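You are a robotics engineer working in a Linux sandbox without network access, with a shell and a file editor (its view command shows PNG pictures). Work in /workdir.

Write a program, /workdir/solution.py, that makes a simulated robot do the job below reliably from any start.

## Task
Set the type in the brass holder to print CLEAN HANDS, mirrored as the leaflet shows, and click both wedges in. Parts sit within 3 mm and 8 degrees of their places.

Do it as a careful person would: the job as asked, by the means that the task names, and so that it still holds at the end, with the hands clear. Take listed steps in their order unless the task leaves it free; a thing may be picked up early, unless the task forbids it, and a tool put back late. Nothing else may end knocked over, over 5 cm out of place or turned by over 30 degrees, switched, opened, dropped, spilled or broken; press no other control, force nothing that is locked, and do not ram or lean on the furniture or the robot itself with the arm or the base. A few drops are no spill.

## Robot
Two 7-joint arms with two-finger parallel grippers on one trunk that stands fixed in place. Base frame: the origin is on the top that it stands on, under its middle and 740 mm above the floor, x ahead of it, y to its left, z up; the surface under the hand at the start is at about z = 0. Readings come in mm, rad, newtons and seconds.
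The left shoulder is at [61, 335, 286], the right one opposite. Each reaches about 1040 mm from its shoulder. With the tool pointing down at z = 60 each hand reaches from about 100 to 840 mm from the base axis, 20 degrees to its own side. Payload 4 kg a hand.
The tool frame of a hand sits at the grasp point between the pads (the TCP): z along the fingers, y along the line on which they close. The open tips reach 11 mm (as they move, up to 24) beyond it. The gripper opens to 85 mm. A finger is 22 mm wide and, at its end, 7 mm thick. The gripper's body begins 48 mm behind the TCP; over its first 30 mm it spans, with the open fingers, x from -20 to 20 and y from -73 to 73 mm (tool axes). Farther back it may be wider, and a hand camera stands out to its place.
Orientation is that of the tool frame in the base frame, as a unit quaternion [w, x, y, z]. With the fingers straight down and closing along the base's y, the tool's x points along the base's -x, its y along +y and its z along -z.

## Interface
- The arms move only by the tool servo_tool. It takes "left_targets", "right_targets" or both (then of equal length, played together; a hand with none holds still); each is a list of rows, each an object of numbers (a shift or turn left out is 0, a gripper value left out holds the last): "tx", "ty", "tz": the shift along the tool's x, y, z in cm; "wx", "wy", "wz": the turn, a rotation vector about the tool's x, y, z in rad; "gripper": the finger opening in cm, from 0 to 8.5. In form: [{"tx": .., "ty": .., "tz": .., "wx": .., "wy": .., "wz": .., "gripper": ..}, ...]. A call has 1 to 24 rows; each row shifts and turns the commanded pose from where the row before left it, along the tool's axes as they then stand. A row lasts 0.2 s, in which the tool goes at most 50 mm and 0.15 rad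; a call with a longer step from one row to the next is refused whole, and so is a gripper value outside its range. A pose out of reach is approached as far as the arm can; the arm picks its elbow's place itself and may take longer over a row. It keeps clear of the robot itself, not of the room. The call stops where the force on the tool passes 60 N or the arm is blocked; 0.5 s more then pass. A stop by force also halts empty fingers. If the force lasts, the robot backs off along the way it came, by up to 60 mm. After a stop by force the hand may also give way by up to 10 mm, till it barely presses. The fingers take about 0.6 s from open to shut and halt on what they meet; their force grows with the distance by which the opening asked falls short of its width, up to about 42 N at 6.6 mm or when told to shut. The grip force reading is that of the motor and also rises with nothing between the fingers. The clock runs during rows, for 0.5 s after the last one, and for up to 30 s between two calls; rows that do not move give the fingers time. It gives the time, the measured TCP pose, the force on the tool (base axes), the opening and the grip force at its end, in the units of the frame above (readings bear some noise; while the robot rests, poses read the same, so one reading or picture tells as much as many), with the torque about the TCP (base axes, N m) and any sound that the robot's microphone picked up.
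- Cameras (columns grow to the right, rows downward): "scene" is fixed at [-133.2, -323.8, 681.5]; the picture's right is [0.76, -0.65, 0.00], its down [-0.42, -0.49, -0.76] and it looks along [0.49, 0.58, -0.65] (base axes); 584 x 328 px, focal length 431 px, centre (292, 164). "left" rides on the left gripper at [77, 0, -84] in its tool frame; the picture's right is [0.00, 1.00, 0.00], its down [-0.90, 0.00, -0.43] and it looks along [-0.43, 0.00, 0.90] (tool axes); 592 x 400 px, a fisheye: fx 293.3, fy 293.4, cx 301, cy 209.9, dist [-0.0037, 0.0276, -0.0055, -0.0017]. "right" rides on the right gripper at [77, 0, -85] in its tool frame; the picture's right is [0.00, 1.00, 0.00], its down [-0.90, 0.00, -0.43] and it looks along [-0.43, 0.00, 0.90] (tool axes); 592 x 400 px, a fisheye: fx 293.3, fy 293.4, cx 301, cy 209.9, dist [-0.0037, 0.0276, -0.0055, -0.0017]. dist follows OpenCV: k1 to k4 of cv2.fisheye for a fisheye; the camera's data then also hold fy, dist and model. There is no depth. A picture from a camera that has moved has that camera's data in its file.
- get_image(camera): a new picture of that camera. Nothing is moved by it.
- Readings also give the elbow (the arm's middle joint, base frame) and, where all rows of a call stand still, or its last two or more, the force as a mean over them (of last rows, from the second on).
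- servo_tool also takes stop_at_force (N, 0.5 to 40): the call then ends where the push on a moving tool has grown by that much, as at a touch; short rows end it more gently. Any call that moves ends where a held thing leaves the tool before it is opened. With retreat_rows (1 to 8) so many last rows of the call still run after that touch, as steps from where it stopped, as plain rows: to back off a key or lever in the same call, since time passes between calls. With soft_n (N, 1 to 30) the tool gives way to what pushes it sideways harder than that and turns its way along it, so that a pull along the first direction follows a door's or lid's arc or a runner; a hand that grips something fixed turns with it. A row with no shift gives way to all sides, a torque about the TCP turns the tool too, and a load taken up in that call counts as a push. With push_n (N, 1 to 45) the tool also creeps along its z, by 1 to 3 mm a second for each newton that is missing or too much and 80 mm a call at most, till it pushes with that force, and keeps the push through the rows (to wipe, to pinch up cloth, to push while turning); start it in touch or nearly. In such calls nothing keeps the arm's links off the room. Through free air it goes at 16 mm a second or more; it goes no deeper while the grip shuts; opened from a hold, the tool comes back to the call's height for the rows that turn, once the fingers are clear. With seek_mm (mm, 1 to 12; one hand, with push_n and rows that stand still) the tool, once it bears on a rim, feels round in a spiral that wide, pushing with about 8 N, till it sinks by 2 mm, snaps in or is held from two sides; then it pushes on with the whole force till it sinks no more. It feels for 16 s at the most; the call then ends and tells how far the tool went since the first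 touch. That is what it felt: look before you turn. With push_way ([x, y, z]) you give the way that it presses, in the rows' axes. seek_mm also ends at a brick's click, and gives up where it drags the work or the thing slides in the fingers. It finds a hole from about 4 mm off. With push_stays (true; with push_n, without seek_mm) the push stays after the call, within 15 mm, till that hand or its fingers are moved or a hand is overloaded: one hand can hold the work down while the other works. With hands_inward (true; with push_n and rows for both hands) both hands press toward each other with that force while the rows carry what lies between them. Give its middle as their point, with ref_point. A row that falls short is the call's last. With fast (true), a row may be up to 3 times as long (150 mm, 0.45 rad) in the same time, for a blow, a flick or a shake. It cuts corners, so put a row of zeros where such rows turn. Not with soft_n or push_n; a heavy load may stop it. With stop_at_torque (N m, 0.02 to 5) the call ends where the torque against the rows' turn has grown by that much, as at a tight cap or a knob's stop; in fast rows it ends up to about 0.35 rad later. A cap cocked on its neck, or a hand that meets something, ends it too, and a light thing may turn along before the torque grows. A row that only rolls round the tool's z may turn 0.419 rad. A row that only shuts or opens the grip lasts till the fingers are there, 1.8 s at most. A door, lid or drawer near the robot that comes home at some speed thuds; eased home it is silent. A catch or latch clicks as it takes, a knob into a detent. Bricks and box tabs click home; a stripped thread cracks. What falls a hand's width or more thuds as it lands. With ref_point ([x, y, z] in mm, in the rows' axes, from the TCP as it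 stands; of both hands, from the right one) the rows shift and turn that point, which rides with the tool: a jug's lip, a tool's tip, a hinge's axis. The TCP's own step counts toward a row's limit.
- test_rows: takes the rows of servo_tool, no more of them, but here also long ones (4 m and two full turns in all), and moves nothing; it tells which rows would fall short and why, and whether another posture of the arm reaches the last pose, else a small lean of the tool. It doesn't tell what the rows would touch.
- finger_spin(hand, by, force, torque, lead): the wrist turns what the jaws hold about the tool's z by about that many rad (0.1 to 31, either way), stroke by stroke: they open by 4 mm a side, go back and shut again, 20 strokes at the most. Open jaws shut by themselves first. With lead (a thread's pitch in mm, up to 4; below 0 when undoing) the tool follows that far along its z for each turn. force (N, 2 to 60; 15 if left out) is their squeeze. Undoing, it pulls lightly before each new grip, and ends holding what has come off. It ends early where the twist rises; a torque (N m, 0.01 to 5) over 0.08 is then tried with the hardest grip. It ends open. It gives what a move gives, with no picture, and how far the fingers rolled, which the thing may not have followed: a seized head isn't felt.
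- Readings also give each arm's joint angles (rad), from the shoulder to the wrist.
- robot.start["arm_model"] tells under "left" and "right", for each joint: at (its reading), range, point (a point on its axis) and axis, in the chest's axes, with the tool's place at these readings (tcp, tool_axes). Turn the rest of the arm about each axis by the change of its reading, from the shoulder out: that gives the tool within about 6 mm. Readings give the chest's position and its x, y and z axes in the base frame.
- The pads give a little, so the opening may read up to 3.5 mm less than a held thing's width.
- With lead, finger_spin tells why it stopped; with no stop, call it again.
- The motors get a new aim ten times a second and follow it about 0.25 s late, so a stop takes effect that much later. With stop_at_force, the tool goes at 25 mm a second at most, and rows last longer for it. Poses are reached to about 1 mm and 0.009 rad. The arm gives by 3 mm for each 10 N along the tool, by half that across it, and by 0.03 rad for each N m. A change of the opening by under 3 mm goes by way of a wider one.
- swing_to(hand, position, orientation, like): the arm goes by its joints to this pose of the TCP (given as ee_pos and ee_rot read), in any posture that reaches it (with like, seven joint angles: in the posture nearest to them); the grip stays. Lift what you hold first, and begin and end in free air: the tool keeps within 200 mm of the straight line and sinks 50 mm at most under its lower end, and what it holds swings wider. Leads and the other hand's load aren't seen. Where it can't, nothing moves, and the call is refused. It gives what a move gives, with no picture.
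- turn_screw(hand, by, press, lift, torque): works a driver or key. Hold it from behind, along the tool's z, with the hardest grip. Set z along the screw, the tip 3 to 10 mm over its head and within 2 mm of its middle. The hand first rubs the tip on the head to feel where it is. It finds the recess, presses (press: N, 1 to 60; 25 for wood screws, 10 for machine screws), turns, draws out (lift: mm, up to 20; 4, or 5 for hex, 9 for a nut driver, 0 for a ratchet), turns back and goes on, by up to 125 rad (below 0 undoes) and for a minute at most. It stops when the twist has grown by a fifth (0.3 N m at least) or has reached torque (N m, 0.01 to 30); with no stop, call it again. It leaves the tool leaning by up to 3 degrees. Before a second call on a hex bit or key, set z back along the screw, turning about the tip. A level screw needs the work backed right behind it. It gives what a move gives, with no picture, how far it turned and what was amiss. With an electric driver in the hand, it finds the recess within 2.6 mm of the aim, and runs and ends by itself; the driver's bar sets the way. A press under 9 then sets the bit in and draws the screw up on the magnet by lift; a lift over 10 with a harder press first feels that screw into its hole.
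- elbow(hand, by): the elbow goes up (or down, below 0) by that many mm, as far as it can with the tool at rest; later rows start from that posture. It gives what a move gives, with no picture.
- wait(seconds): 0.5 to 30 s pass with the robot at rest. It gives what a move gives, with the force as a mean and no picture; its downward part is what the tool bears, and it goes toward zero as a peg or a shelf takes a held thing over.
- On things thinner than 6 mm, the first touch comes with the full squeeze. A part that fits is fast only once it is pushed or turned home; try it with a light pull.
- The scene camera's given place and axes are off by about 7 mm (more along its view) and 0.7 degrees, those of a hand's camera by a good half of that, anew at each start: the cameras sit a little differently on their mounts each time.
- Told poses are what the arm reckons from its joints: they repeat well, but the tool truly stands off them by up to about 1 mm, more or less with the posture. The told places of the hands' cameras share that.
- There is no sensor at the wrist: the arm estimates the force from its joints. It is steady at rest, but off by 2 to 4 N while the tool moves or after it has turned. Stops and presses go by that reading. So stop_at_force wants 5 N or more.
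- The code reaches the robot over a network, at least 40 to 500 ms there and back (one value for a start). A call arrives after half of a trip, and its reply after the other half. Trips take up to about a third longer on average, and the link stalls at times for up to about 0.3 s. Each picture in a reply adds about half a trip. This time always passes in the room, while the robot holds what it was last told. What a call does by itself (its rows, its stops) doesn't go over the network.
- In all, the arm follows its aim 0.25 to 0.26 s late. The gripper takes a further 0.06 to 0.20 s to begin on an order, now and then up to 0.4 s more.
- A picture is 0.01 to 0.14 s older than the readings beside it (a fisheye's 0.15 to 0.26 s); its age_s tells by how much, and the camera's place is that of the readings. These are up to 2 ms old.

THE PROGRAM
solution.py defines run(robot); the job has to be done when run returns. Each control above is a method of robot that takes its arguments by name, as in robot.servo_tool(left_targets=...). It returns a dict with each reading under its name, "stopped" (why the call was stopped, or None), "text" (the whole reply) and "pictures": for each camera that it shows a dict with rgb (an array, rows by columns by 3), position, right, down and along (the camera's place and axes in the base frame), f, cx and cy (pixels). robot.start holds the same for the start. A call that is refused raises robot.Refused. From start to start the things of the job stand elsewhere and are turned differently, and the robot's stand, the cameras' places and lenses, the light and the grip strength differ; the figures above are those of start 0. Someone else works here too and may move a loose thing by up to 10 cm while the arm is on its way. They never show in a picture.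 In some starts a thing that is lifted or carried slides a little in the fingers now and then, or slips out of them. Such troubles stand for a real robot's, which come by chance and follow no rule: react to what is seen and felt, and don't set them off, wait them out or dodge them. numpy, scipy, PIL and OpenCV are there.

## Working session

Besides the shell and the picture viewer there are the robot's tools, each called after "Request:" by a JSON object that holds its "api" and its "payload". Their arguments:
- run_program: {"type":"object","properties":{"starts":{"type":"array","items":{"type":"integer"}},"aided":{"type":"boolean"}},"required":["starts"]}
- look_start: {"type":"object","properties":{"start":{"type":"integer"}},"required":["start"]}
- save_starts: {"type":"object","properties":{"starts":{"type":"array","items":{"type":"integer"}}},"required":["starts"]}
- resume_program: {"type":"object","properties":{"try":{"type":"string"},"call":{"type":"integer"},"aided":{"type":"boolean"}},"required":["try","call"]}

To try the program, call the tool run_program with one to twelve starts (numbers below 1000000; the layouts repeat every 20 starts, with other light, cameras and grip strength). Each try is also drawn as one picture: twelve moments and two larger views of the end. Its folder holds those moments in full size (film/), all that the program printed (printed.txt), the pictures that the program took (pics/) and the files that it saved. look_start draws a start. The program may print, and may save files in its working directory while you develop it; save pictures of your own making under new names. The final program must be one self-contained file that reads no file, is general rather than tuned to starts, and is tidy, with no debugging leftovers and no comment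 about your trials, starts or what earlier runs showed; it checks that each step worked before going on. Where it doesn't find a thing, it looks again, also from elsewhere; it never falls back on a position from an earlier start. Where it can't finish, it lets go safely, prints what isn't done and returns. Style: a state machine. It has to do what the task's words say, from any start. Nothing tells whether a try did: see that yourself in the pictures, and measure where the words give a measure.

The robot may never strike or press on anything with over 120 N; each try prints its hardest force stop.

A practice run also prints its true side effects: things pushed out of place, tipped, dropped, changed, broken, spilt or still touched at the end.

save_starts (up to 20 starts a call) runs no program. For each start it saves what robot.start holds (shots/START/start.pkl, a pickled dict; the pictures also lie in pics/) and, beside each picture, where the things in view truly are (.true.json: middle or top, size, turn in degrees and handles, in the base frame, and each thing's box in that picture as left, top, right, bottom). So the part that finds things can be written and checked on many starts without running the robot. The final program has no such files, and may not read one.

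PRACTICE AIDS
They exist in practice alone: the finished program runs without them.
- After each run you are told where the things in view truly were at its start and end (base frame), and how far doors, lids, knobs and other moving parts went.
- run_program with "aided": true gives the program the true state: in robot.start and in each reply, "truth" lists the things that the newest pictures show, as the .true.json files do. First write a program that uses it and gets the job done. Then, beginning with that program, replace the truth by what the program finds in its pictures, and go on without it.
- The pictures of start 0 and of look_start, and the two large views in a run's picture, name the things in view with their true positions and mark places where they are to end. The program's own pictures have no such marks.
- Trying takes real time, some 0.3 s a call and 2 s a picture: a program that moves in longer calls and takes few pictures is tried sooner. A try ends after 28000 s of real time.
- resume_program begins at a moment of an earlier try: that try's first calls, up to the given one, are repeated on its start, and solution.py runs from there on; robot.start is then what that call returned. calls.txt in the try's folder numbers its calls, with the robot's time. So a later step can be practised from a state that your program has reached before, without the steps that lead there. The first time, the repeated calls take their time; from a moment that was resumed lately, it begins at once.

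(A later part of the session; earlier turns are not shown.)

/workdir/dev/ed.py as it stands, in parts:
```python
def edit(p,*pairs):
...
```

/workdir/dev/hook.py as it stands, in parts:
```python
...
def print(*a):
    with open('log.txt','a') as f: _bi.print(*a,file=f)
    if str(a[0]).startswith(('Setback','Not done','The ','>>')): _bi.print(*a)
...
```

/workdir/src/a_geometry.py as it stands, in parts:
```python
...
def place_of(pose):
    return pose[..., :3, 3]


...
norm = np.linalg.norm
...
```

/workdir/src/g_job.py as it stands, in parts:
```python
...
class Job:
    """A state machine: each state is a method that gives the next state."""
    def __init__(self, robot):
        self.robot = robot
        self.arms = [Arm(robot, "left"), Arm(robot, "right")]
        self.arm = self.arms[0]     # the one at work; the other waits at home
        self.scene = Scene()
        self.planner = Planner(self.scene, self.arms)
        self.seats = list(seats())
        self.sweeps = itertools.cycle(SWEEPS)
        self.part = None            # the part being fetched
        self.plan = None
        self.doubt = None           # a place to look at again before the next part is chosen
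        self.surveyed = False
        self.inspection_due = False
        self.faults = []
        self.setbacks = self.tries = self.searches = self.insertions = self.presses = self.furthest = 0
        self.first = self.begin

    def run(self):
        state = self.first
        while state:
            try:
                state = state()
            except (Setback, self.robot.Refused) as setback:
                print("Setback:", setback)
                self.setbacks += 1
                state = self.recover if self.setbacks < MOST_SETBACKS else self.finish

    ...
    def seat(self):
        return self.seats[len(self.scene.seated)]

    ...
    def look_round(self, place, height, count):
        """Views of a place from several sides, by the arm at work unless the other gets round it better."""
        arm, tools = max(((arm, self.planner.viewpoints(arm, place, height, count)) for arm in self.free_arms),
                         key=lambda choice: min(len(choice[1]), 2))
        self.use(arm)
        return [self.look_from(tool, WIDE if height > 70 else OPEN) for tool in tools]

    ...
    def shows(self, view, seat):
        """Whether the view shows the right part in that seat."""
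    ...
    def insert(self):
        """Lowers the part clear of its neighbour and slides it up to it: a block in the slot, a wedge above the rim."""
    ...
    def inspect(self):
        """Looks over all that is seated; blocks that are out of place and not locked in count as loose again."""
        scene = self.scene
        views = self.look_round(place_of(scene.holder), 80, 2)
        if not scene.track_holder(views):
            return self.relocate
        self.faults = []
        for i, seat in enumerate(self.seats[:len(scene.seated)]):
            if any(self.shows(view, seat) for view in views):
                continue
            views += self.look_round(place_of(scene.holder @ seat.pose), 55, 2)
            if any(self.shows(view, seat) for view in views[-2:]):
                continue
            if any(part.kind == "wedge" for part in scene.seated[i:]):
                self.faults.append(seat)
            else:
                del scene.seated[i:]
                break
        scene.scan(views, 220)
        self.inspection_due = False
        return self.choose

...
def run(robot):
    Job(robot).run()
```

```bash
cd /workdir && cat src/f_plan.py; cat dev/hook.py dev/r3.py dev/tr.sh dev/sum.sh
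```

```text
# ---------------------------------------------------------------- keeping clear, and choosing grips

CRUISE = 47.0           # nothing on the bench is as high as this
BERTH = 45.0            # how wide of a spare block a part is carried
GRIP_DEPTH = {"block": 11.0, "wedge": 7.5}


@functools.cache
def hand_points(opening):
    clouds = []
    for low, high in hand_boxes(opening):
        counts = np.ceil((high - low) / (5 if high[2] > -10 else 15)).astype(int) + 1
        points = grid(*map(np.linspace, low, high, counts))
        clouds.append(points[((points == low) | (points == high)).any(1)])
    return np.vstack(clouds)


HAND_CORNERS = np.vstack([grid(*zip(low, high)) for low, high in hand_boxes(OPEN - 13)])


def lowest_point(tool):
    return carry(tool, HAND_CORNERS)[:, 2].min()


def hover(tool, load=None, spare=0.0):
    """The pose straight over this one in which the hand and its load clear all on the bench."""
    lowest = lowest_point(tool)
    if load is not None:
        lowest = min(lowest, carry(tool @ load, corners_of(HALF["block"]))[:, 2].min())
    return raised(tool, max(0.0, CRUISE + spare - lowest))


def holds_for(kind, pose, rest):
    """Ways (grip, opening) to hold a part now at this pose so that it can be set down in that rest, best first."""
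    holds = []
    for axis, sign, pitch in itertools.product(np.argsort(np.abs(pose[2, :3]))[:2], (1, -1), span(50, 10)):
        across = sign * pose[:3, axis]
        ahead = np.cross(across, (0, 0, -1)) / norm(across[:2])
        frame = pose.copy()
        frame[:3, :3] = np.array([ahead, across, np.cross(ahead, across)]).T
        frame = inverse(pose) @ frame @ turn(y=pitch)
        last_across, last_along = (rest @ frame)[2, 1:3]
        if abs(last_across) > 0.1 or last_along > -0.62:
            continue
        width = 2 * HALF[kind][axis]
        for depth, aside, spare in itertools.product((1, -2, -4.7), (0, 5, -5), (13, 8)):
            tool = frame @ shift(aside, 0, depth - tip_reach(width))
            if lowest_point(rest @ tool) > 2.2 - resting_height(kind, rest):
                cost = abs(pitch) / 10 - 4 * last_along + abs(aside) - depth / 2 - spare
                cost += 60 * abs(across[2]) + 15 * (axis == 2)
                holds.append((cost, inverse(tool), width + spare))
    return [hold[1:] for hold in sorted(holds, key=lambda hold: hold[0])]


def pinches_for(kind, pose):
    """Holds from straight above on whatever edges of a part stand out, best first."""
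    corners = carry(moved_to(pose, 0), corners_of(HALF[kind]))
    level = heading(pose[:3, np.abs(pose[2, :3]).argmin()])
    holds = []
    heights = np.arange(corners[:, 2].max() - 1.5, -7.5, -1)
    for yaw, tips, aside in itertools.product(range(0, 360, 45), heights, (0, 5, -5)):
        frame = turn(z=level + yaw) @ DOWN
        width = np.ptp(corners @ frame[:3, 1])
        tool = moved_to(frame, place_of(pose) + (0, 0, tips + tip_reach(width))) @ shift(aside)
        holds.append((tips + width / 3 + abs(aside) / 3 + yaw % 90 / 9, inverse(tool) @ pose, width + 8))
    return [hold[1:] for hold in sorted(holds, key=lambda hold: hold[0])]


@dataclass
class Plan:
    arm: Arm
    part: Part
    grip: np.ndarray            # the part's pose in the tool frame
    goal: np.ndarray = None     # where it is set down on the mat; None if it goes into the holder
    opening: float = OPEN

    def tool_at(self, part_pose):
        return part_pose @ inverse(self.grip)

    @property
    def face_on(self):
        """Whether the pads lie flat on the part; held by its edges it may turn in them."""
        return np.abs(self.grip[1, :3]).max() > 0.99

    @property
    def width(self):
        return 2 * np.abs(self.grip[1, :3]) @ HALF[self.part.kind]

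    @property
    def least_width(self):
        return self.width - 3.5 if self.face_on else 9.0


class Planner:
    def __init__(self, scene, arms):
        self.scene, self.arms = scene, arms
        self.barred = []    # (arm, tool pose) that did not work out

    def leaflet_gap(self, points):
        return (self.scene.leaflet_foot + LEAFLET_LEAN * points[:, 2] - points[:, 0]).min()

    def post_gap(self, points):
        """The distance from the robot's middle post and from the arms' pillars."""
        radius = norm(points[:, :2] - MAST[0], axis=1)
        gaps = [np.maximum(radius - MAST[1], points[:, 2] - MAST[2]), radius - 55]
        gaps += [norm(points[:, :2] - arm.shoulder[:2], axis=1) - 55 for arm in self.arms]
        return np.min(gaps)

    def clearance(self, tool, opening, beside=None):
        """The least gap between the hand and all else but the one part."""
        points = carry(tool, hand_points(opening))
        sides = self.scene.mat_half[0] + 160 - np.abs(points[:, 1] - self.scene.mat[1, 3]).max()
        gap = min(self.leaflet_gap(points) - 3, self.post_gap(points) - 3, sides, 12.0)
        low = points[points[:, 2] < CRUISE]
        if len(low):
            floor = np.where(self.scene.on_mat(low) > -4, MAT_TOP, 0.0)
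            middle = raised(self.scene.holder, -HOLDER_HALF[2])
            holder = box_distance(carry(inverse(middle), low), HOLDER_HALF + (1.2, 1.2, 0))
            gap = min(gap, 2 * (low[:, 2] - floor).min(), 6 * holder.min())
            for part, pose, half in self.scene.boxes():
                if part is not beside and norm(place_of(pose) - place_of(tool)) < 220:
                    gap = min(gap, box_distance(carry(inverse(pose), low), half).min())
        return gap

    def shuts_freely(self, plan, tool, part):
        """Whether the fingers meet nothing but that part as they shut."""
        return self.clearance(tool, plan.least_width, part) > 0

    def tries_at(self, part):
        return sum(norm(place_of(pose)[:2] - part.place[:2]) < 20 for _, pose in self.barred)

    def reaches(self, arm, tool):
        barred = any(arm is other and norm(place_of(tool)[:2] - place_of(pose)[:2]) < 12
                     and norm(rotation_vector(inverse(pose) @ tool)) < 12 for other, pose in self.barred)
        return not barred and arm.reaches(tool) and arm.reaches(hover(tool, spare=25))

    def detour(self, start, goal, share):
        """The shift aside, at a share of the way, that keeps a carried part from passing over the spare type."""
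        way = (place_of(goal) - place_of(start)) * (1, 1, 0)
        length = norm(way) + 1e-6
        aside = np.cross((0, 0, 1), way) / length
        offset = 0.0
        for part in self.scene.loose:
            passing, gap = np.array([way / length ** 2, aside]) @ (part.place - place_of(start))
            if part.name in SPARES and 15 < passing * length < length - 15 and abs(gap) < BERTH:
                offset += (gap - np.copysign(BERTH, gap)) * min(share / passing, (1 - share) / (1 - passing))
        return offset * aside

    def route(self, arm, start, goal, load=None):
        """Poses that lead from start to a goal in free air, over and round all in the way."""
        poses = [hover(start, load)]
        straight = arm.sweep(poses[0], goal)[:-1]
        for i, pose in enumerate(straight, 1):
            if load is not None:
                wide = shift(*self.detour(start, goal, i / (len(straight) + 1))) @ pose
                pose = wide if arm.reaches(wide) else pose
            pose = hover(pose, load)
            if self.scene.mat is not None:
                pose[0, 3] -= max(0, 8 - self.leaflet_gap(carry(pose, hand_points(OPEN))))
            for _ in range(20):
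                if self.post_gap(carry(pose, hand_points(OPEN))) < 6:
                    pose[0, 3] += 5
            poses.append(pose)
        return poses[int(poses[0][2, 3] - start[2, 3] < 2):] + [goal]

    def effort(self, arm, start, goal):
        return norm(place_of(goal) - place_of(start)) / 6 + abs(arm.posture(goal)[1] - arm.posture(start)[1]) / 2

    def slot_plans(self, part, pose, slot, arms):
        """The plans, as (cost, plan), that take a part standing at that pose straight into its place."""
        half = HALF[part.kind]
        # The pads stand back from the side that will meet the neighbour in the row.
        reach = shift(12.4 - half[0], 0, half[2] - GRIP_DEPTH[part.kind] + tip_reach(18))
        flips = (0, 180) if part.name in SAME_UPSIDE_DOWN else (0,)
        for arm, flip, yaw, opening in itertools.product(arms, flips, (0, 180), (OPEN, 26.0)):
            turned = Part(part.kind, pose @ turn(z=flip), part.name)
            plan = Plan(arm, turned, inverse(reach @ turn(z=yaw) @ DOWN), opening=opening)
            pick, put = plan.tool_at(turned.pose), plan.tool_at(slot)
            if self.reaches(arm, pick) and self.reaches(arm, put) and self.post_gap(carry(put, hand_points(OPEN))) > 0:
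                gap = self.clearance(pick, opening, part)
                cost = self.effort(arm, arm.aim, pick) + self.effort(arm, pick, put) - 25 * min(gap, 7) - 8 * opening
                if gap > 2.5 and self.shuts_freely(plan, pick, part):
                    yield cost, plan

    def to_slot(self, part, slot, arms):
        """The best plan that takes a part straight into its place, or None."""
        plans = self.slot_plans(part, part.pose, slot, arms) if part.standing and part.name else ()
        return min(plans, key=lambda entry: entry[0], default=(0, None))[1]

    def to_press(self, wedge, arms):
        """The arm, and its pose in the holder's frame, that puts the shut fingertips on a seated wedge."""
        for arm, yaw in itertools.product(arms, sorted((0, 180), key=lambda yaw: -(
                self.scene.holder @ turn(z=yaw) @ DOWN)[:3, 0] @ arms[0].aim[:3, 0])):
            tips = wedge.pose @ shift(8, 0, HALF["wedge"][2] + tip_reach(0)) @ turn(z=yaw) @ DOWN
            tool = self.scene.holder @ tips
            if self.reaches(arm, tool) and self.post_gap(carry(tool, hand_points(OPEN))) > 0:
                return arm, tips
        raise Setback("a wedge is out of reach")

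    def free_spots(self, part):
        """Roomy places on the mat other than the part's own, the nearest first."""
        scene = self.scene
        spots = carry(scene.mat, grid(span(scene.mat_half[0], 20), span(scene.mat_half[1], 20), [0]))
        gaps = [scene.on_mat(spots) + 10, scene.off_holder(spots), scene.leaflet_foot - spots[:, 0] - 20,
                norm(spots[:, :2] - MAST[0], axis=1) - 180]
        gaps += [norm(spots[:, :2] - other.place[:2], axis=1) - 8 for other in scene.loose if other is not part]
        room = np.min(gaps, 0)
        distance = norm(spots[:, :2] - part.place[:2], axis=1)
        chosen = []
        for i in np.argsort(distance - 4 * np.minimum(room, 60)):
            if room[i] > 36 and distance[i] > 25 and all(norm(spots[i] - other) > 35 for other in chosen):
                chosen.append(spots[i])
        return chosen

    def takes(self, part, pose, holds, arms, gap=3.5):
        """Plans for those of the holds in which an arm can take the part at that pose, with that gap to spare."""
        for grip, opening in holds:
            tool = pose @ inverse(grip)
            able = sorted((arm for arm in arms if arm.reaches(tool)), key=lambda arm: self.effort(arm, arm.aim, tool))
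            if able and self.clearance(tool, opening, part) > gap:
                plans = [Plan(arm, part, grip, opening=opening) for arm in able if self.reaches(arm, tool)]
                yield from (plan for plan in plans if self.shuts_freely(plan, tool, part))

    def with_goal(self, plan, rest, spots, slot=None):
        """Completes a plan with a spot and yaw for setting the part down, from which it can go on toward the slot."""
        arm, part = plan.arm, plan.part
        start = plan.tool_at(part.pose)
        uprights = holds_for(part.kind, rest, RESTS[0])[:6] if slot is not None and abs(rest[2, 2]) < 0.5 else []

        def leads_on(goal):
            if uprights:
                return any(self.takes(part, goal, uprights, [arm]))
            return slot is None or rest[2, 2] < 0 or any(self.slot_plans(part, goal, slot, self.arms))

        for spot in spots:
            goals = raised(poses_round(spot, 0, 1, np.arange(0, 360, 20)) @ rest, resting_height(part.kind, rest))
            goals = [goal for goal in goals if arm.reaches(plan.tool_at(goal))]
            for goal in sorted(goals, key=lambda goal: self.effort(arm, start, plan.tool_at(goal))):
                tool = plan.tool_at(goal)
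                if self.reaches(arm, tool) and leads_on(goal) and self.clearance(tool, plan.opening, part) > 4:
                    return replace(plan, goal=goal)
        return None

    def to_mat(self, part, slot, arms):
        """A plan that sets the part down on a free spot, as near to upright as one move can get it."""
        spots = self.free_spots(part)
        ways = [(rest, holds_for(part.kind, part.pose, rest), slot)
                for rest in sorted(RESTS, key=lambda rest: -round(rest[2, 2]))]
        ways.insert(0 if self.tries_at(part) % 3 == 2 else len(ways),
                    (moved_to(part.pose, 0), pinches_for(part.kind, part.pose), None))
        for gap, (rest, holds, onward) in itertools.product((3.5, 1.5, 0.1), ways):
            for plan in itertools.islice(self.takes(part, part.pose, holds, arms, gap), 6):
                plan = self.with_goal(plan, rest, spots, onward)
                if plan:
                    return plan
        return None

    def viewpoints(self, arm, place, height, count):
        """Up to count poses, from well apart, in which the arm's camera sees the place."""
        usable = []
        for yaw in np.arange(0, 360, 30):
            for back, lean in itertools.product((10, 45) if height < 70 else (55, 10), ((0, 0), (0, 15), (0, -15), (15, 0), (-15, 0))):
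                tool = hover(tool_pose(np.append(place[:2], 20), yaw, lean) @ shift(-back, 0, -height))
                if self.reaches(arm, tool) and self.clearance(tool, WIDE if height > 70 else OPEN) > 6:
                    usable.append((arm.posture(tool)[1], tool))
                    break
        now = arm.posture(arm.aim)[1]
        chosen = []
        for roll, tool in sorted(usable, key=lambda entry: abs(entry[0] - now)):
            if all(abs(wrap(roll - other)) > 80 for other, _ in chosen):
                chosen.append((roll, tool))
        chosen = sorted(chosen[:count], key=lambda entry: entry[0])
        if chosen and abs(chosen[-1][0] - now) < abs(chosen[0][0] - now):
            chosen.reverse()
        return [tool for _, tool in chosen]


import pickle as _pk, time as _tm
np.set_printoptions(suppress=True,linewidth=200)
import builtins as _bi
def print(*a):
    with open('log.txt','a') as f: _bi.print(*a,file=f)
    if str(a[0]).startswith(('Setback','Not done','The ','>>')): _bi.print(*a)
_n=[0]; _truth=[None]; _job=[None]
def _show(T): return np.round(np.r_[place_of(T),rotation_vector(T)],1)
def _name(t):
    n=t['name'].split()
    return 'heart' if n[0]=='heart' else 'wedge' if n[1]=='wedge' else 'holder' if 'holder' in n else 'mat' if 'mat' in n else n[1].upper()
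def _look(self):
    rep=self.robot.get_image(camera=self.side); pic=rep['pictures'][self.side]; _truth[0]=rep.get('truth'); j=_job[0]
    _pk.dump(dict(pic=pic,tool=self.tool,opening=self.opening,corr=self.correction,cam=self.side,truth=rep.get('truth'),tag=j._state,holder=j.scene.holder,mat=(j.scene.mat,j.scene.mat_half),
      loose=[(p.kind,p.pose,p.name) for p in j.scene.loose],seated=[(p.kind,p.pose,p.name) for p in j.scene.seated],
      plan=j.plan and (j.plan.part.kind,j.plan.part.name,j.plan.grip,j.plan.part.pose),holding=self.load is not None,load=self.load),open(f'v_{_n[0]:03d}.pkl','wb'))
    print('    pic',_n[0],self.side,j._state); _n[0]+=1
    return View(pic,self.tool,self.opening,self.load,self.correction)
Arm.look=_look
_read=Arm.read
def _rd(self,reply):
    r=_read(self,reply); self._t=reply['time']; self.force=np.array(reply[self.side+'_wrist_force']); self.joints=np.degrees(reply[self.side+'_joint angles']); self._el=np.round(reply[self.side+'_elbow']).astype(int)
    extra=[l for l in reply['text'].split('\n') if l.strip() and not l.startswith(('left_','right_','time','chest','truth','left joints','right joints'))]
    if extra and reply['time']>0: print('    !!',self.side,reply['time'],' | '.join(extra)[:330])
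    return r
Arm.read=_rd
_follow=Arm.follow
def _fl(self,poses,**k):
    r=_follow(self,poses,**k); g=poses[-1]
    print('    mv',self.side[0],round(self._t,1),place_of(g).round(1),'e',(place_of(self.tool)-place_of(g)).round(1),rotation_vector(self.tool@inverse(g)).round(1),'F',self.force.round(),'w',self.opening,*(('j',self.joints.round().astype(int),np.round(self.posture(self.tool)),'el',self._el) if len(poses)>2 else ()))
    return r
Arm.follow=_fl
_can=Arm.can_follow
def _cf(self,poses):
    r=_can(self,poses)
    if not r:
        kept = poses
        print('    TEST',self.side,_show(self.aim),_show(poses[-1]),self.joints.round(),self.robot.test_rows(**{self.side + "_targets": rows_between(self.aim, kept, 4000.0)})['text'][:600])
    return r
Arm.can_follow=_cf
_mh=measure_held
def measure_held(view,part):
    grip=view.load; r=_mh(view,part); d=r[0]@inverse(grip)
    print('    held d',(place_of(r[0])-place_of(grip)).round(2),rotation_vector(d).round(1),'match',round(r[1],2),'holder',_show(_job[0].scene.holder)); _near(place_of(view.tool@r[0]))
    return r
def _near(p):
    if _truth[0]:
        t=min(_truth[0],key=lambda t:norm(p-t['centre'])); print('      truth',_name(t),t['centre'],t['yaw'],t['tilt'],'est-true',(p-t['centre']).round(1))
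def _wrap(nm):
    f=getattr(Job,nm)
    def g(self,*a):
        _job[0]=self; self._state=nm; p=self.part; t=_tm.process_time()
        _save(self,nm); print('STATE',nm,'call',_calls[0],'t',round(self.arm._t),len(self.scene.seated),p and (p.name,p.place.round().tolist()))
        r=f(self,*a); t=_tm.process_time()-t
        if t>3: print('    cpu',round(t,1))
        if nm in('survey','search','recover','relocate') and self.scene.mat is not None:
            print('    mat',_show(self.scene.mat),self.scene.mat_half.round(),'holder',_show(self.scene.holder),[_show(a.correction) for a in self.arms])
            print('    loose',[(p.name,p.place.round().astype(int).tolist(),round(p.match,2)) for p in self.scene.loose],'hints',[(round(m,2),p.round().tolist()) for m,p in self.scene.hints])
        if nm in('approach','examine') and self.part: print('    part',self.part.name,_show(self.part.pose),round(self.part.match,2)); _near(self.part.place)
        return r
    g.__name__=nm; setattr(Job,nm,g)
for _s in ('begin survey choose approach examine grasp set_down bring insert lock verify finish search recover inspect put_aside relocate').split():
    if hasattr(Job,_s): _wrap(_s)

_sh=Job.shows
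def _shw(self,view,seat):
    r=_sh(self,view,seat); part=Part(seat.kind,self.scene.holder@seat.pose); seen=bool(best_views([view], part.place + (0, 0, 10)))
    if seen and (not r or self._state=='verify'): print('    shows',r,seat.name,self.scene.remeasure(part,view),part.name,round(part.match,2),_show(inverse(self.scene.holder@seat.pose)@part.pose))
    return r
Job.shows=_shw
_re=Arm.raise_elbow
def _rel(self):
    a=self.elbow; t=self.tool; _re(self); print('    ELBOW',self.side,a.round(),self.elbow.round(),(place_of(self.tool)-place_of(t)).round(1))
Arm.raise_elbow=_rel
import os as _os
_calls=[0]
class _Robot:
    def __init__(s,r): s._r=r; s.start=r.start; s.Refused=r.Refused
    def __getattr__(s,k):
        f=getattr(s._r,k)
        def g(*a,**kw):
            _calls[0]+=1; return f(*a,**kw)
        return g
class _P(_pk.Pickler):
    def persistent_id(s,o):
        if isinstance(o,_Robot): return 'robot'
        if isinstance(o,type) and globals().get(o.__name__) is o and o.__name__ in('Job','Arm','Scene','Planner','Plan','Part','Seat'): return o.__name__
        if isinstance(o,itertools.cycle): return 'cycle'
        if isinstance(o,View) or callable(o) and hasattr(o,'__self__') and isinstance(o.__self__,Job): return 'none'
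def _save(job,nm):
    with open(f'job_{_calls[0]:04d}.pkl','wb') as f: _P(f).dump((job,nm))
_mk=eval(open('/workdir/dev/monkey.txt').read()) if _os.path.exists('/workdir/dev/monkey.txt') else None
if _mk:
    _rng=np.random.default_rng(); _sv=Arm.servo; _left=dict(_mk); _done=set()
    def _servo(self,rows,**k):
        j=_job[0]
        if self.load is not None and not self.lost_load and j._state=='bring' and _left['n']>0 and len(j.scene.seated) not in _done and len(j.scene.seated) in _mk.get('at',range(14)):
            T=self.aim; near=[]
            for i,r in enumerate(rows):
                T=T@shift(*[10*r.get(a,0) for a in('tx','ty','tz')])@turn(*[np.degrees(r.get(a,0)) for a in('wx','wy','wz')])
                if j.scene.off_holder(place_of(T))[0]<_mk['near']: near.append(i)
            if near and _rng.random()<_mk['p']:
                i=int(_rng.choice(near)); rows=[dict(r) for r in rows]+[{'tz':0.}]*max(0,i+6-len(rows)); rows[i]['gripper']=2.4; rows[i+3]['gripper']=0; _left['n']-=1; _done.add(len(j.scene.seated))
                print('>> monkey drop',j.seat.name,len(j.scene.seated),'call',_calls[0])
        return _sv(self,rows,**k)
    Arm.servo=_servo
    _gr=Job.grasp
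    def _grasp(self):
        if _left.get('h',0)>0 and _rng.random()<.1:
            _left['h']-=1; a=_rng.uniform(0,6.28); d=_rng.uniform(8,100); self.scene.holder=shift(d*np.cos(a),d*np.sin(a))@self.scene.holder@turn(z=_rng.uniform(-15,15)); print('>> monkey holder',_show(self.scene.holder))
        return _gr(self)
    Job.grasp=_grasp
def run(robot):
    r=_Robot(robot); txt=open('/workdir/dev/resume.txt').read().split() if _os.path.exists('/workdir/dev/resume.txt') else []
    if txt and robot.start['time']>0:
        class U(_pk.Unpickler):
            def persistent_load(s,k): return r if k=='robot' else None if k=='none' else itertools.cycle(SWEEPS[1:]+SWEEPS[:1]) if k=='cycle' else globals()[k]
        job,nm=U(open(f'/workdir/runs/{txt[0]}/job_{int(txt[1]):04d}.pkl','rb')).load(); _calls[0]=int(txt[1]); _job[0]=job
        if len(txt)>2: exec(open("/workdir/dev/"+txt[2]).read(),dict(globals(),job=job,robot=r)); 
        if len(txt)>3: nm=txt[3]
        if nm!='stop': job.first=getattr(job,nm); job.run()
    else: Job(r).run()
exec(open('/workdir/dev/r1.py').read())
builtins.STOP=len(job.scene.seated)+1
cfg=eval(open('/workdir/dev/drop.txt').read()); _b=Job.bring; _g=np.random.default_rng()
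def _bring(self):
    if cfg['n']>0 and self.seat.name==cfg['name']:
        cfg['n']-=1; self.setbacks=45; self.tries=0; self.searches=0; self.planner.barred.clear(); a=self.arm
        at=(_g.uniform(*cfg['x']),_g.uniform(*cfg['y']),12); lean=_g.normal(0,cfg.get('lean',15),2).clip(-30,30)
        t=hover(self.plan.tool_at(self.scene.holder@shift(*at)@turn(z=_g.uniform(-30,30))),a.load); c=place_of(t@a.load)
        t=hover(shift(*c)@turn(*lean)@shift(*-c)@t,a.load)
        if not a.reaches(t): t=hover(self.plan.tool_at(self.scene.holder@shift(*at)),a.load)
        self.travel(t); a.grip(40); a.grip(0); print('>> dropped',np.round(at),'call',_calls[0]); raise Setback('test drop')
    return _b(self)
_bring.__name__='bring'; Job.bring=_bring
#!/bin/sh
d=${1:-$(ls -t /workdir/runs | head -1)}; grep -nE "^STATE|Setback|>>|!!|truth|  part |TEST|ELBOW" /workdir/runs/$d/log.txt | grep -v "heard: snap$" | grep -vE "STATE (choose|insert|verify)" | cut -c1-${W:-170}
#!/bin/sh
for r in "$@"; do echo "== $r"; grep -E "Setback|!!|ELBOW|TEST|shows False|STATE (examine|nudge|search|recover|relocate|put_aside|set_down|finish)|Not done|type is set|Error|Traceback|loose" /workdir/runs/$r/log.txt | grep -v "heard: snap$" | cut -c1-${W:-220}; grep -c "heard: snap" /workdir/runs/$r/log.txt; done
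```

```bash
cd /workdir && rm -f dev/resume.txt dev/monkey.txt && python3 - <<'E'
import sys; sys.path.insert(0,'dev'); from ed import edit
edit('src/g_job.py',
('''            views += self.look_round(place_of(scene.holder @ seat.pose), 55, 2)
            if any(self.shows(view, seat) for view in views[-2:]):
                continue
            if any(part.kind == "wedge" for part in scene.seated[i:]):
''','''            place = place_of(scene.holder @ seat.pose)
            views += self.look_round(place, 55, 2)
            if any(self.shows(view, seat) for view in views[-2:]):
                continue
            covered = any(norm(part.place - place - (0, 0, 18)) < 24 for part in scene.loose)
            if covered or any(part.kind == "wedge" for part in scene.seated[i:]):
'''),
('''"""Looks over all that is seated; blocks that are out of place and not locked in count as loose again."""''',
 '''"""Looks over all that is seated; a block out of place counts as loose again, unless locked in or covered."""'''),
('''        self.first = self.begin

    def run(self):
        state = self.first
''','''
    def run(self, state):
'''),
('''    Job(robot).run()''','''    job = Job(robot)
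    job.run(job.begin)'''),
('''            except (Setback, self.robot.Refused) as setback:
                print("Setback:", setback)''','''            except (Setback, self.robot.Refused, ValueError) as setback:    # a fit to an unusable picture raises the last
                print("Setback:", setback)'''))
edit('src/f_plan.py',
('def slot_plans(self, part, pose, slot, arms):','def slot_plans(self, part, pose, slot, arms, least_gap=2.5):'),
('if gap > 2.5 and self.shuts_freely','if gap > least_gap and self.shuts_freely'),
('any(self.slot_plans(part, goal, slot, self.arms))','any(self.slot_plans(part, goal, slot, self.arms, 5))'))
edit('dev/hook.py',("job.first=getattr(job,nm); job.run()","job.run(getattr(job,nm))"),("else: Job(r).run()","else: j=Job(r); j.run(j.begin)"))
E
./build.sh; cat dev/r1.py; awk 'length>120{print FILENAME": "FNR": "length}' src/*.py
```

```text
1879 solution.py
job.setbacks=52; job.inspection_due=False; job.planner.barred.clear(); job.doubt=None
for a in job.arms: a.refusals=0; a.bend=40
_cs=Job.count_seated
def cs(self):
    _cs(self)
    if len(self.scene.seated)>=STOP: self.tries=1000
import builtins; builtins.STOP=len(job.scene.seated)+2
Job.count_seated=cs
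src/b_models.py: 81: 127
src/d_scene.py: 51: 121
src/d_scene.py: 195: 123
src/f_plan.py: 264: 135
src/g_job.py: 53: 122
src/g_job.py: 259: 122
```

Request:
{"api": "run_program", "payload": {"starts": [26,27,28,29,30,31,32,33]}}

```text
start 26: the program ran to its end; ended at 704 s after 508 calls; force stops 0; side effects: none; picture: runs/031_start26/film.png
truly, at the start (base frame, mm): heart type block middle [222.0, 51.0, 18.0], turned -141.0 degrees; letter n type block middle [496.0, -166.0, 18.0], turned -91.0 degrees; letter a type block middle [339.0, 316.0, 18.0], turned 162.0 degrees; letter e type block middle [477.0, 85.0, 18.0], turned 158.0 degrees; letter l type block middle [238.0, 102.0, 18.0], turned 130.0 degrees; letter c type block middle [368.0, -59.0, 18.0], turned -50.0 degrees; letter s type block middle [474.0, 31.0, 18.0], turned 159.0 degrees; letter d type block middle [391.0, 36.0, 18.0], turned -90.0 degrees; letter n type block middle [466.0, -77.0, 18.0], turned 142.0 degrees; letter a type block middle [413.0, 170.0, 18.0], turned -160.0 degrees; letter h type block middle [364.0, -218.0, 18.0], turned 81.0 degrees; heart type block middle [227.0, -27.0, 18.0], turned 64.0 degrees; locking wedge middle [458.0, -118.0, 16.0], turned 102.0 degrees; locking wedge middle [398.0, 285.0, 16.0], turned 88.0 degrees; letter y type block middle [398.0, -96.0, 18.0], turned -87.0 degrees; letter t type block middle [341.0, 164.0, 18.0], turned -90.0 degrees
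truly, at the end (base frame, mm): heart type block middle [324.0, 81.0, 24.0], turned -90.0 degrees; letter n type block middle [284.0, 49.0, 24.0], turned -90.0 degrees; letter a type block middle [284.0, 33.0, 24.0], turned -90.0 degrees; letter e type block middle [324.0, 33.0, 24.0], turned -90.0 degrees; letter l type block middle [324.0, 17.0, 24.0], turned -90.0 degrees; letter c type block middle [324.0, 1.0, 24.0], turned -90.0 degrees; letter s type block middle [284.0, 81.0, 24.0], turned 90.0 degrees; letter d type block middle [284.0, 65.0, 24.0], turned -90.0 degrees; letter n type block middle [324.0, 65.0, 24.0], turned -90.0 degrees; letter a type block middle [324.0, 49.0, 24.0], turned -90.0 degrees; letter h type block middle [284.0, 17.0, 24.0], turned 90.0 degrees; heart type block middle [284.0, 1.0, 24.0], turned -90.0 degrees; locking wedge middle [324.0, -14.0, 22.0], turned 90.0 degrees; locking wedge middle [284.0, -14.0, 22.0], turned 90.0 degrees; letter t type block middle [341.0, 164.0, 18.0], turned -90.0 degrees; letter y type block middle [398.0, -96.0, 18.0], turned -87.0 degrees
The type is set and both wedges have clicked in.

start 27: the program ran to its end; ended at 656 s after 537 calls; force stops 0; side effects: none; picture: runs/031_start27/film.png
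truly, at the start (base frame, mm): heart type block middle [373.0, -147.0, 18.0], turned 70.0 degrees; letter n type block middle [196.0, -182.0, 18.0], turned -132.0 degrees; letter a type block middle [147.0, 183.0, 18.0], turned -31.0 degrees; letter e type block middle [372.0, 8.0, 18.0], turned -151.0 degrees; letter l type block middle [175.0, 292.0, 18.0], turned -76.0 degrees; letter c type block middle [386.0, 342.0, 18.0], turned -93.0 degrees; letter s type block middle [202.0, -109.0, 18.0], turned 140.0 degrees; letter d type block middle [316.0, 140.0, 18.0], turned -15.0 degrees; letter n type block middle [194.0, -58.0, 18.0], turned 157.0 degrees; letter a type block middle [315.0, -186.0, 18.0], turned -127.0 degrees; letter h type block middle [377.0, -196.0, 18.0], turned 85.0 degrees; heart type block middle [172.0, 78.0, 18.0], turned 100.0 degrees; locking wedge middle [410.0, 94.0, 16.0], turned -31.0 degrees; locking wedge middle [185.0, 177.0, 16.0], turned -118.0 degrees; stamp leaflet middle [598.0, 88.0, 133.0], turned -90.0 degrees; letter t type block middle [291.0, 214.0, 18.0], turned -90.0 degrees
truly, at the end (base frame, mm): heart type block middle [234.0, 51.0, 24.0], turned -89.0 degrees; letter n type block middle [234.0, 99.0, 24.0], turned -90.0 degrees; letter a type block middle [274.0, 99.0, 24.0], turned -90.0 degrees; letter e type block middle [274.0, 83.0, 24.0], turned -90.0 degrees; letter l type block middle [274.0, 67.0, 24.0], turned -90.0 degrees; letter c type block middle [274.0, 51.0, 24.0], turned -90.0 degrees; letter s type block middle [234.0, 131.0, 24.0], turned 90.0 degrees; letter d type block middle [234.0, 115.0, 24.0], turned -90.0 degrees; letter n type block middle [274.0, 115.0, 24.0], turned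 90.0 degrees; letter a type block middle [234.0, 83.0, 24.0], turned -89.0 degrees; letter h type block middle [234.0, 67.0, 24.0], turned 91.0 degrees; heart type block middle [274.0, 131.0, 24.0], turned -90.0 degrees; locking wedge middle [234.0, 36.0, 22.0], turned -89.0 degrees; locking wedge middle [274.0, 36.0, 22.0], turned -90.0 degrees; letter t type block middle [291.0, 214.0, 18.0], turned -90.0 degrees; green work mat middle [309.0, 84.0, 3.0], turned -90.0 degrees
The type is set and both wedges have clicked in.

start 28: the program ran to its end; ended at 588 s after 540 calls; force stops 0; side effects: none; picture: runs/031_start28/film.png
truly, at the start (base frame, mm): heart type block middle [451.0, -91.0, 18.0], turned 178.0 degrees; letter n type block middle [368.0, -103.0, 18.0], turned -109.0 degrees; letter a type block middle [483.0, 160.0, 18.0], turned -166.0 degrees; letter e type block middle [254.0, 356.0, 18.0], turned -108.0 degrees; letter l type block middle [453.0, 233.0, 18.0], turned 162.0 degrees; letter c type block middle [223.0, 134.0, 18.0], turned 37.0 degrees; letter s type block middle [212.0, 39.0, 18.0], turned -124.0 degrees; letter d type block middle [298.0, 368.0, 18.0], turned 176.0 degrees; letter n type block middle [416.0, 157.0, 18.0], turned 37.0 degrees; letter a type block middle [285.0, -198.0, 18.0], turned -108.0 degrees; letter h type block middle [500.0, 118.0, 18.0], turned -121.0 degrees; heart type block middle [217.0, 211.0, 18.0], turned -20.0 degrees; locking wedge middle [244.0, -43.0, 16.0], turned -149.0 degrees; locking wedge middle [362.0, 164.0, 16.0], turned 4.0 degrees; letter y type block middle [398.0, -46.0, 18.0], turned -87.0 degrees; letter t type block middle [341.0, 214.0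, 18.0], turned -90.0 degrees
truly, at the end (base frame, mm): heart type block middle [284.0, 51.0, 24.0], turned -91.0 degrees; letter n type block middle [284.0, 99.0, 24.0], turned -90.0 degrees; letter a type block middle [324.0, 99.0, 24.0], turned -90.0 degrees; letter e type block middle [324.0, 83.0, 24.0], turned -90.0 degrees; letter l type block middle [324.0, 67.0, 24.0], turned -90.0 degrees; letter c type block middle [324.0, 51.0, 24.0], turned -90.0 degrees; letter s type block middle [284.0, 131.0, 24.0], turned -90.0 degrees; letter d type block middle [284.0, 115.0, 24.0], turned -90.0 degrees; letter n type block middle [324.0, 115.0, 24.0], turned 90.0 degrees; letter a type block middle [284.0, 83.0, 24.0], turned -90.0 degrees; letter h type block middle [284.0, 67.0, 24.0], turned -90.0 degrees; heart type block middle [324.0, 131.0, 24.0], turned -90.0 degrees; locking wedge middle [284.0, 36.0, 22.0], turned -90.0 degrees; locking wedge middle [324.0, 36.0, 22.0], turned 90.0 degrees; letter t type block middle [341.0, 214.0, 18.0], turned -90.0 degrees; green work mat middle [359.0, 84.0, 3.0], turned -90.0 degrees
The type is set and both wedges have clicked in.

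start 29: the program ran to its end; ended at 738 s after 657 calls; force stops 0; side effects: none; picture: runs/031_start29/film.png
truly, at the start (base frame, mm): heart type block middle [479.0, -67.0, 18.0], turned 8.0 degrees; letter n type block middle [171.0, 39.0, 8.0], turned 13.0 degrees; letter a type block middle [301.0, 182.0, 18.0], turned 66.0 degrees; letter e type block middle [193.0, -13.0, 18.0], turned -57.0 degrees; letter l type block middle [407.0, 277.0, 18.0], turned -171.0 degrees; letter c type block middle [195.0, 211.0, 18.0], turned 14.0 degrees; letter s type block middle [288.0, 120.0, 18.0], turned 126.0 degrees; letter d type block middle [337.0, -143.0, 18.0], turned -178.0 degrees; letter n type block middle [443.0, 36.0, 18.0], turned -74.0 degrees; letter a type block middle [472.0, -167.0, 18.0], turned -39.0 degrees; letter h type block middle [203.0, -254.0, 18.0], turned 27.0 degrees; heart type block middle [173.0, -125.0, 8.0], turned -141.0 degrees; locking wedge middle [349.0, 275.0, 16.0], turned 155.0 degrees; locking wedge middle [380.0, 218.0, 16.0], turned -17.0 degrees; letter t type block middle [341.0, 114.0, 18.0], turned -90.0 degrees; stamp leaflet middle [643.0, 6.0, 133.0], turned -91.0 degrees
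truly, at the end (base frame, mm): heart type block middle [324.0, 31.0, 24.0], turned -90.0 degrees; letter n type block middle [284.0, -1.0, 24.0], turned 90.0 degrees; letter a type block middle [324.0, -1.0, 24.0], turned -90.0 degrees; letter e type block middle [324.0, -17.0, 24.0], turned -90.0 degrees; letter l type block middle [324.0, -34.0, 24.0], turned -90.0 degrees; letter c type block middle [324.0, -50.0, 24.0], turned -90.0 degrees; letter s type block middle [284.0, 31.0, 24.0], turned 90.0 degrees; letter d type block middle [284.0, 15.0, 24.0], turned -90.0 degrees; letter n type block middle [324.0, 15.0, 24.0], turned -90.0 degrees; letter a type block middle [284.0, -17.0, 24.0], turned -90.0 degrees; letter h type block middle [284.0, -33.0, 24.0], turned 90.0 degrees; heart type block middle [284.0, -49.0, 24.0], turned -90.0 degrees; locking wedge middle [284.0, -64.0, 22.0], turned 90.0 degrees; locking wedge middle [324.0, -64.0, 22.0], turned -90.0 degrees; letter y type block middle [398.0, -146.0, 18.0], turned -87.0 degrees; letter t type block middle [341.0, 114.0, 18.0], turned -90.0 degrees
Setback: the part slipped out
The type is set and both wedges have clicked in.

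start 30: the program ran to its end; ended at 859 s after 759 calls; force stops 0; side effects: none; picture: runs/031_start30/film.png
truly, at the start (base frame, mm): heart type block middle [388.0, 46.0, 18.0], turned 104.0 degrees; letter n type block middle [454.0, -35.0, 18.0], turned 2.0 degrees; letter a type block middle [368.0, 232.0, 18.0], turned 38.0 degrees; letter e type block middle [413.0, 123.0, 18.0], turned -20.0 degrees; letter l type block middle [377.0, -81.0, 18.0], turned 111.0 degrees; letter c type block middle [247.0, 246.0, 18.0], turned 121.0 degrees; letter s type block middle [122.0, 70.0, 8.0], turned 179.0 degrees; letter d type block middle [424.0, 202.0, 18.0], turned 100.0 degrees; letter n type block middle [123.0, -212.0, 8.0], turned -103.0 degrees; letter a type block middle [195.0, -218.0, 18.0], turned 31.0 degrees; letter h type block middle [423.0, -177.0, 18.0], turned 138.0 degrees; heart type block middle [174.0, -78.0, 18.0], turned -88.0 degrees; locking wedge middle [209.0, 206.0, 16.0], turned 46.0 degrees; locking wedge middle [337.0, 296.0, 16.0], turned 174.0 degrees; letter y type block middle [348.0, -146.0, 18.0], turned -87.0 degrees; stamp leaflet middle [595.0, -13.0, 133.0], turned -92.0 degrees
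truly, at the end (base frame, mm): heart type block middle [234.0, -49.0, 24.0], turned -91.0 degrees; letter n type block middle [274.0, 15.0, 24.0], turned 90.0 degrees; letter a type block middle [234.0, -17.0, 24.0], turned -90.0 degrees; letter e type block middle [274.0, -17.0, 24.0], turned -90.0 degrees; letter l type block middle [274.0, -33.0, 24.0], turned -90.0 degrees; letter c type block middle [274.0, -49.0, 24.0], turned -90.0 degrees; letter s type block middle [234.0, 31.0, 24.0], turned -90.0 degrees; letter d type block middle [234.0, 15.0, 24.0], turned -90.0 degrees; letter n type block middle [234.0, -1.0, 24.0], turned 90.0 degrees; letter a type block middle [274.0, -1.0, 24.0], turned -90.0 degrees; letter h type block middle [234.0, -33.0, 24.0], turned 90.0 degrees; heart type block middle [274.0, 31.0, 24.0], turned -90.0 degrees; locking wedge middle [274.0, -64.0, 22.0], turned -90.0 degrees; locking wedge middle [234.0, -64.0, 22.0], turned 89.0 degrees; letter y type block middle [348.0, -146.0, 18.0], turned -87.0 degrees; letter t type block middle [291.0, 114.0, 18.0], turned -90.0 degrees
Setback: the part slipped out
Setback: the part slipped out
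The type is set and both wedges have clicked in.

start 31: the program ran to its end; ended at 624 s after 566 calls; force stops 0; side effects: none; picture: runs/031_start31/film.png
truly, at the start (base frame, mm): heart type block middle [284.0, -101.0, 18.0], turned -146.0 degrees; letter n type block middle [405.0, -46.0, 18.0], turned -88.0 degrees; letter a type block middle [497.0, -69.0, 18.0], turned 121.0 degrees; letter e type block middle [458.0, 185.0, 18.0], turned 5.0 degrees; letter l type block middle [330.0, 132.0, 18.0], turned 158.0 degrees; letter c type block middle [304.0, 270.0, 18.0], turned -159.0 degrees; letter s type block middle [243.0, -189.0, 18.0], turned -89.0 degrees; letter d type block middle [439.0, 70.0, 18.0], turned 120.0 degrees; letter n type block middle [469.0, -111.0, 18.0], turned -82.0 degrees; letter a type block middle [237.0, 142.0, 18.0], turned 153.0 degrees; letter h type block middle [502.0, 84.0, 18.0], turned -145.0 degrees; heart type block middle [392.0, 128.0, 18.0], turned 23.0 degrees; locking wedge middle [216.0, 98.0, 16.0], turned -166.0 degrees; locking wedge middle [224.0, -81.0, 16.0], turned -77.0 degrees; letter t type block middle [341.0, 164.0, 18.0], turned -90.0 degrees; stamp leaflet middle [649.0, 31.0, 133.0], turned -90.0 degrees
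truly, at the end (base frame, mm): heart type block middle [284.0, 0.0, 24.0], turned -90.0 degrees; letter n type block middle [324.0, 65.0, 24.0], turned -90.0 degrees; letter a type block middle [284.0, 32.0, 24.0], turned -90.0 degrees; letter e type block middle [324.0, 33.0, 24.0], turned -90.0 degrees; letter l type block middle [324.0, 17.0, 24.0], turned -90.0 degrees; letter c type block middle [324.0, 1.0, 24.0], turned -90.0 degrees; letter s type block middle [284.0, 81.0, 24.0], turned -90.0 degrees; letter d type block middle [284.0, 65.0, 24.0], turned -90.0 degrees; letter n type block middle [284.0, 48.0, 24.0], turned -90.0 degrees; letter a type block middle [324.0, 49.0, 24.0], turned -90.0 degrees; letter h type block middle [284.0, 16.0, 24.0], turned -90.0 degrees; heart type block middle [324.0, 81.0, 24.0], turned -90.0 degrees; locking wedge middle [324.0, -14.0, 22.0], turned 90.0 degrees; locking wedge middle [284.0, -14.0, 22.0], turned -90.0 degrees; letter t type block middle [341.0, 164.0, 18.0], turned -90.0 degrees; letter y type block middle [398.0, -96.0, 18.0], turned -87.0 degrees
The type is set and both wedges have clicked in.

start 32: the program ran to its end; ended at 651 s after 587 calls; force stops 0; side effects: none; picture: runs/031_start32/film.png
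truly, at the start (base frame, mm): heart type block middle [140.0, -38.0, 18.0], turned 40.0 degrees; letter n type block middle [433.0, 32.0, 18.0], turned -1.0 degrees; letter a type block middle [280.0, 290.0, 18.0], turned -3.0 degrees; letter e type block middle [385.0, 146.0, 18.0], turned -75.0 degrees; letter l type block middle [347.0, 81.0, 18.0], turned -94.0 degrees; letter c type block middle [367.0, 288.0, 18.0], turned 156.0 degrees; letter s type block middle [197.0, -301.0, 18.0], turned 104.0 degrees; letter d type block middle [427.0, -17.0, 18.0], turned 121.0 degrees; letter n type block middle [264.0, -309.0, 18.0], turned -105.0 degrees; letter a type block middle [337.0, -95.0, 18.0], turned -18.0 degrees; letter h type block middle [388.0, -186.0, 18.0], turned -163.0 degrees; heart type block middle [424.0, 196.0, 18.0], turned -32.0 degrees; locking wedge middle [228.0, 181.0, 16.0], turned -19.0 degrees; locking wedge middle [288.0, 217.0, 16.0], turned -27.0 degrees; stamp leaflet middle [599.0, -8.0, 133.0], turned -91.0 degrees; letter t type block middle [291.0, 114.0, 18.0], turned -90.0 degrees
truly, at the end (base frame, mm): heart type block middle [274.0, 31.0, 24.0], turned -90.0 degrees; letter n type block middle [274.0, 15.0, 24.0], turned -90.0 degrees; letter a type block middle [234.0, -17.0, 24.0], turned -90.0 degrees; letter e type block middle [274.0, -17.0, 24.0], turned -90.0 degrees; letter l type block middle [274.0, -33.0, 24.0], turned -90.0 degrees; letter c type block middle [274.0, -49.0, 24.0], turned -90.0 degrees; letter s type block middle [234.0, 31.0, 24.0], turned -90.0 degrees; letter d type block middle [234.0, 15.0, 24.0], turned -90.0 degrees; letter n type block middle [234.0, -1.0, 24.0], turned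 90.0 degrees; letter a type block middle [274.0, -1.0, 24.0], turned -90.0 degrees; letter h type block middle [234.0, -33.0, 24.0], turned -91.0 degrees; heart type block middle [234.0, -49.0, 24.0], turned -91.0 degrees; locking wedge middle [274.0, -64.0, 22.0], turned -92.0 degrees; locking wedge middle [234.0, -64.0, 22.0], turned -92.0 degrees; letter y type block middle [348.0, -146.0, 18.0], turned -87.0 degrees; letter t type block middle [291.0, 114.0, 18.0], turned -90.0 degrees
Setback: stopped in row 7 (right hand): the force on the tool changed by as much as was asked; the commanded pose now lies on the row's line, as far along as the tool got
The type is set and both wedges have clicked in.

start 33: the program ran to its end; ended at 665 s after 568 calls; force stops 0; side effects: none; picture: runs/031_start33/film.png
truly, at the start (base frame, mm): heart type block middle [414.0, 124.0, 18.0], turned 160.0 degrees; letter n type block middle [258.0, -141.0, 18.0], turned -62.0 degrees; letter a type block middle [203.0, 242.0, 18.0], turned -25.0 degrees; letter e type block middle [217.0, 187.0, 18.0], turned 31.0 degrees; letter l type block middle [401.0, 202.0, 18.0], turned 64.0 degrees; letter c type block middle [456.0, 114.0, 18.0], turned 13.0 degrees; letter s type block middle [427.0, -104.0, 18.0], turned -118.0 degrees; letter d type block middle [236.0, 391.0, 18.0], turned -35.0 degrees; letter n type block middle [487.0, 153.0, 18.0], turned -145.0 degrees; letter a type block middle [216.0, 122.0, 18.0], turned 51.0 degrees; letter h type block middle [220.0, -25.0, 18.0], turned -109.0 degrees; heart type block middle [277.0, 429.0, 18.0], turned -109.0 degrees; locking wedge middle [444.0, 197.0, 16.0], turned 16.0 degrees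; locking wedge middle [457.0, 7.0, 16.0], turned 95.0 degrees; letter y type block middle [398.0, 4.0, 18.0], turned -87.0 degrees; brass type holder middle [304.0, 134.0, 14.0], turned -90.0 degrees
truly, at the end (base frame, mm): heart type block middle [324.0, 181.0, 24.0], turned -90.0 degrees; letter n type block middle [284.0, 149.0, 24.0], turned -90.0 degrees; letter a type block middle [284.0, 133.0, 24.0], turned -90.0 degrees; letter e type block middle [324.0, 133.0, 24.0], turned -90.0 degrees; letter l type block middle [324.0, 117.0, 24.0], turned -90.0 degrees; letter c type block middle [324.0, 101.0, 24.0], turned -90.0 degrees; letter s type block middle [284.0, 181.0, 24.0], turned -90.0 degrees; letter d type block middle [284.0, 165.0, 24.0], turned -90.0 degrees; letter n type block middle [324.0, 165.0, 24.0], turned -90.0 degrees; letter a type block middle [324.0, 149.0, 24.0], turned -90.0 degrees; letter h type block middle [284.0, 117.0, 24.0], turned -90.0 degrees; heart type block middle [284.0, 101.0, 24.0], turned -90.0 degrees; locking wedge middle [324.0, 86.0, 22.0], turned -90.0 degrees; locking wedge middle [284.0, 86.0, 22.0], turned 91.0 degrees; letter t type block middle [341.0, 264.0, 18.0], turned -90.0 degrees; green work mat middle [359.0, 134.0, 3.0], turned -90.0 degrees
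The type is set and both wedges have clicked in.
```

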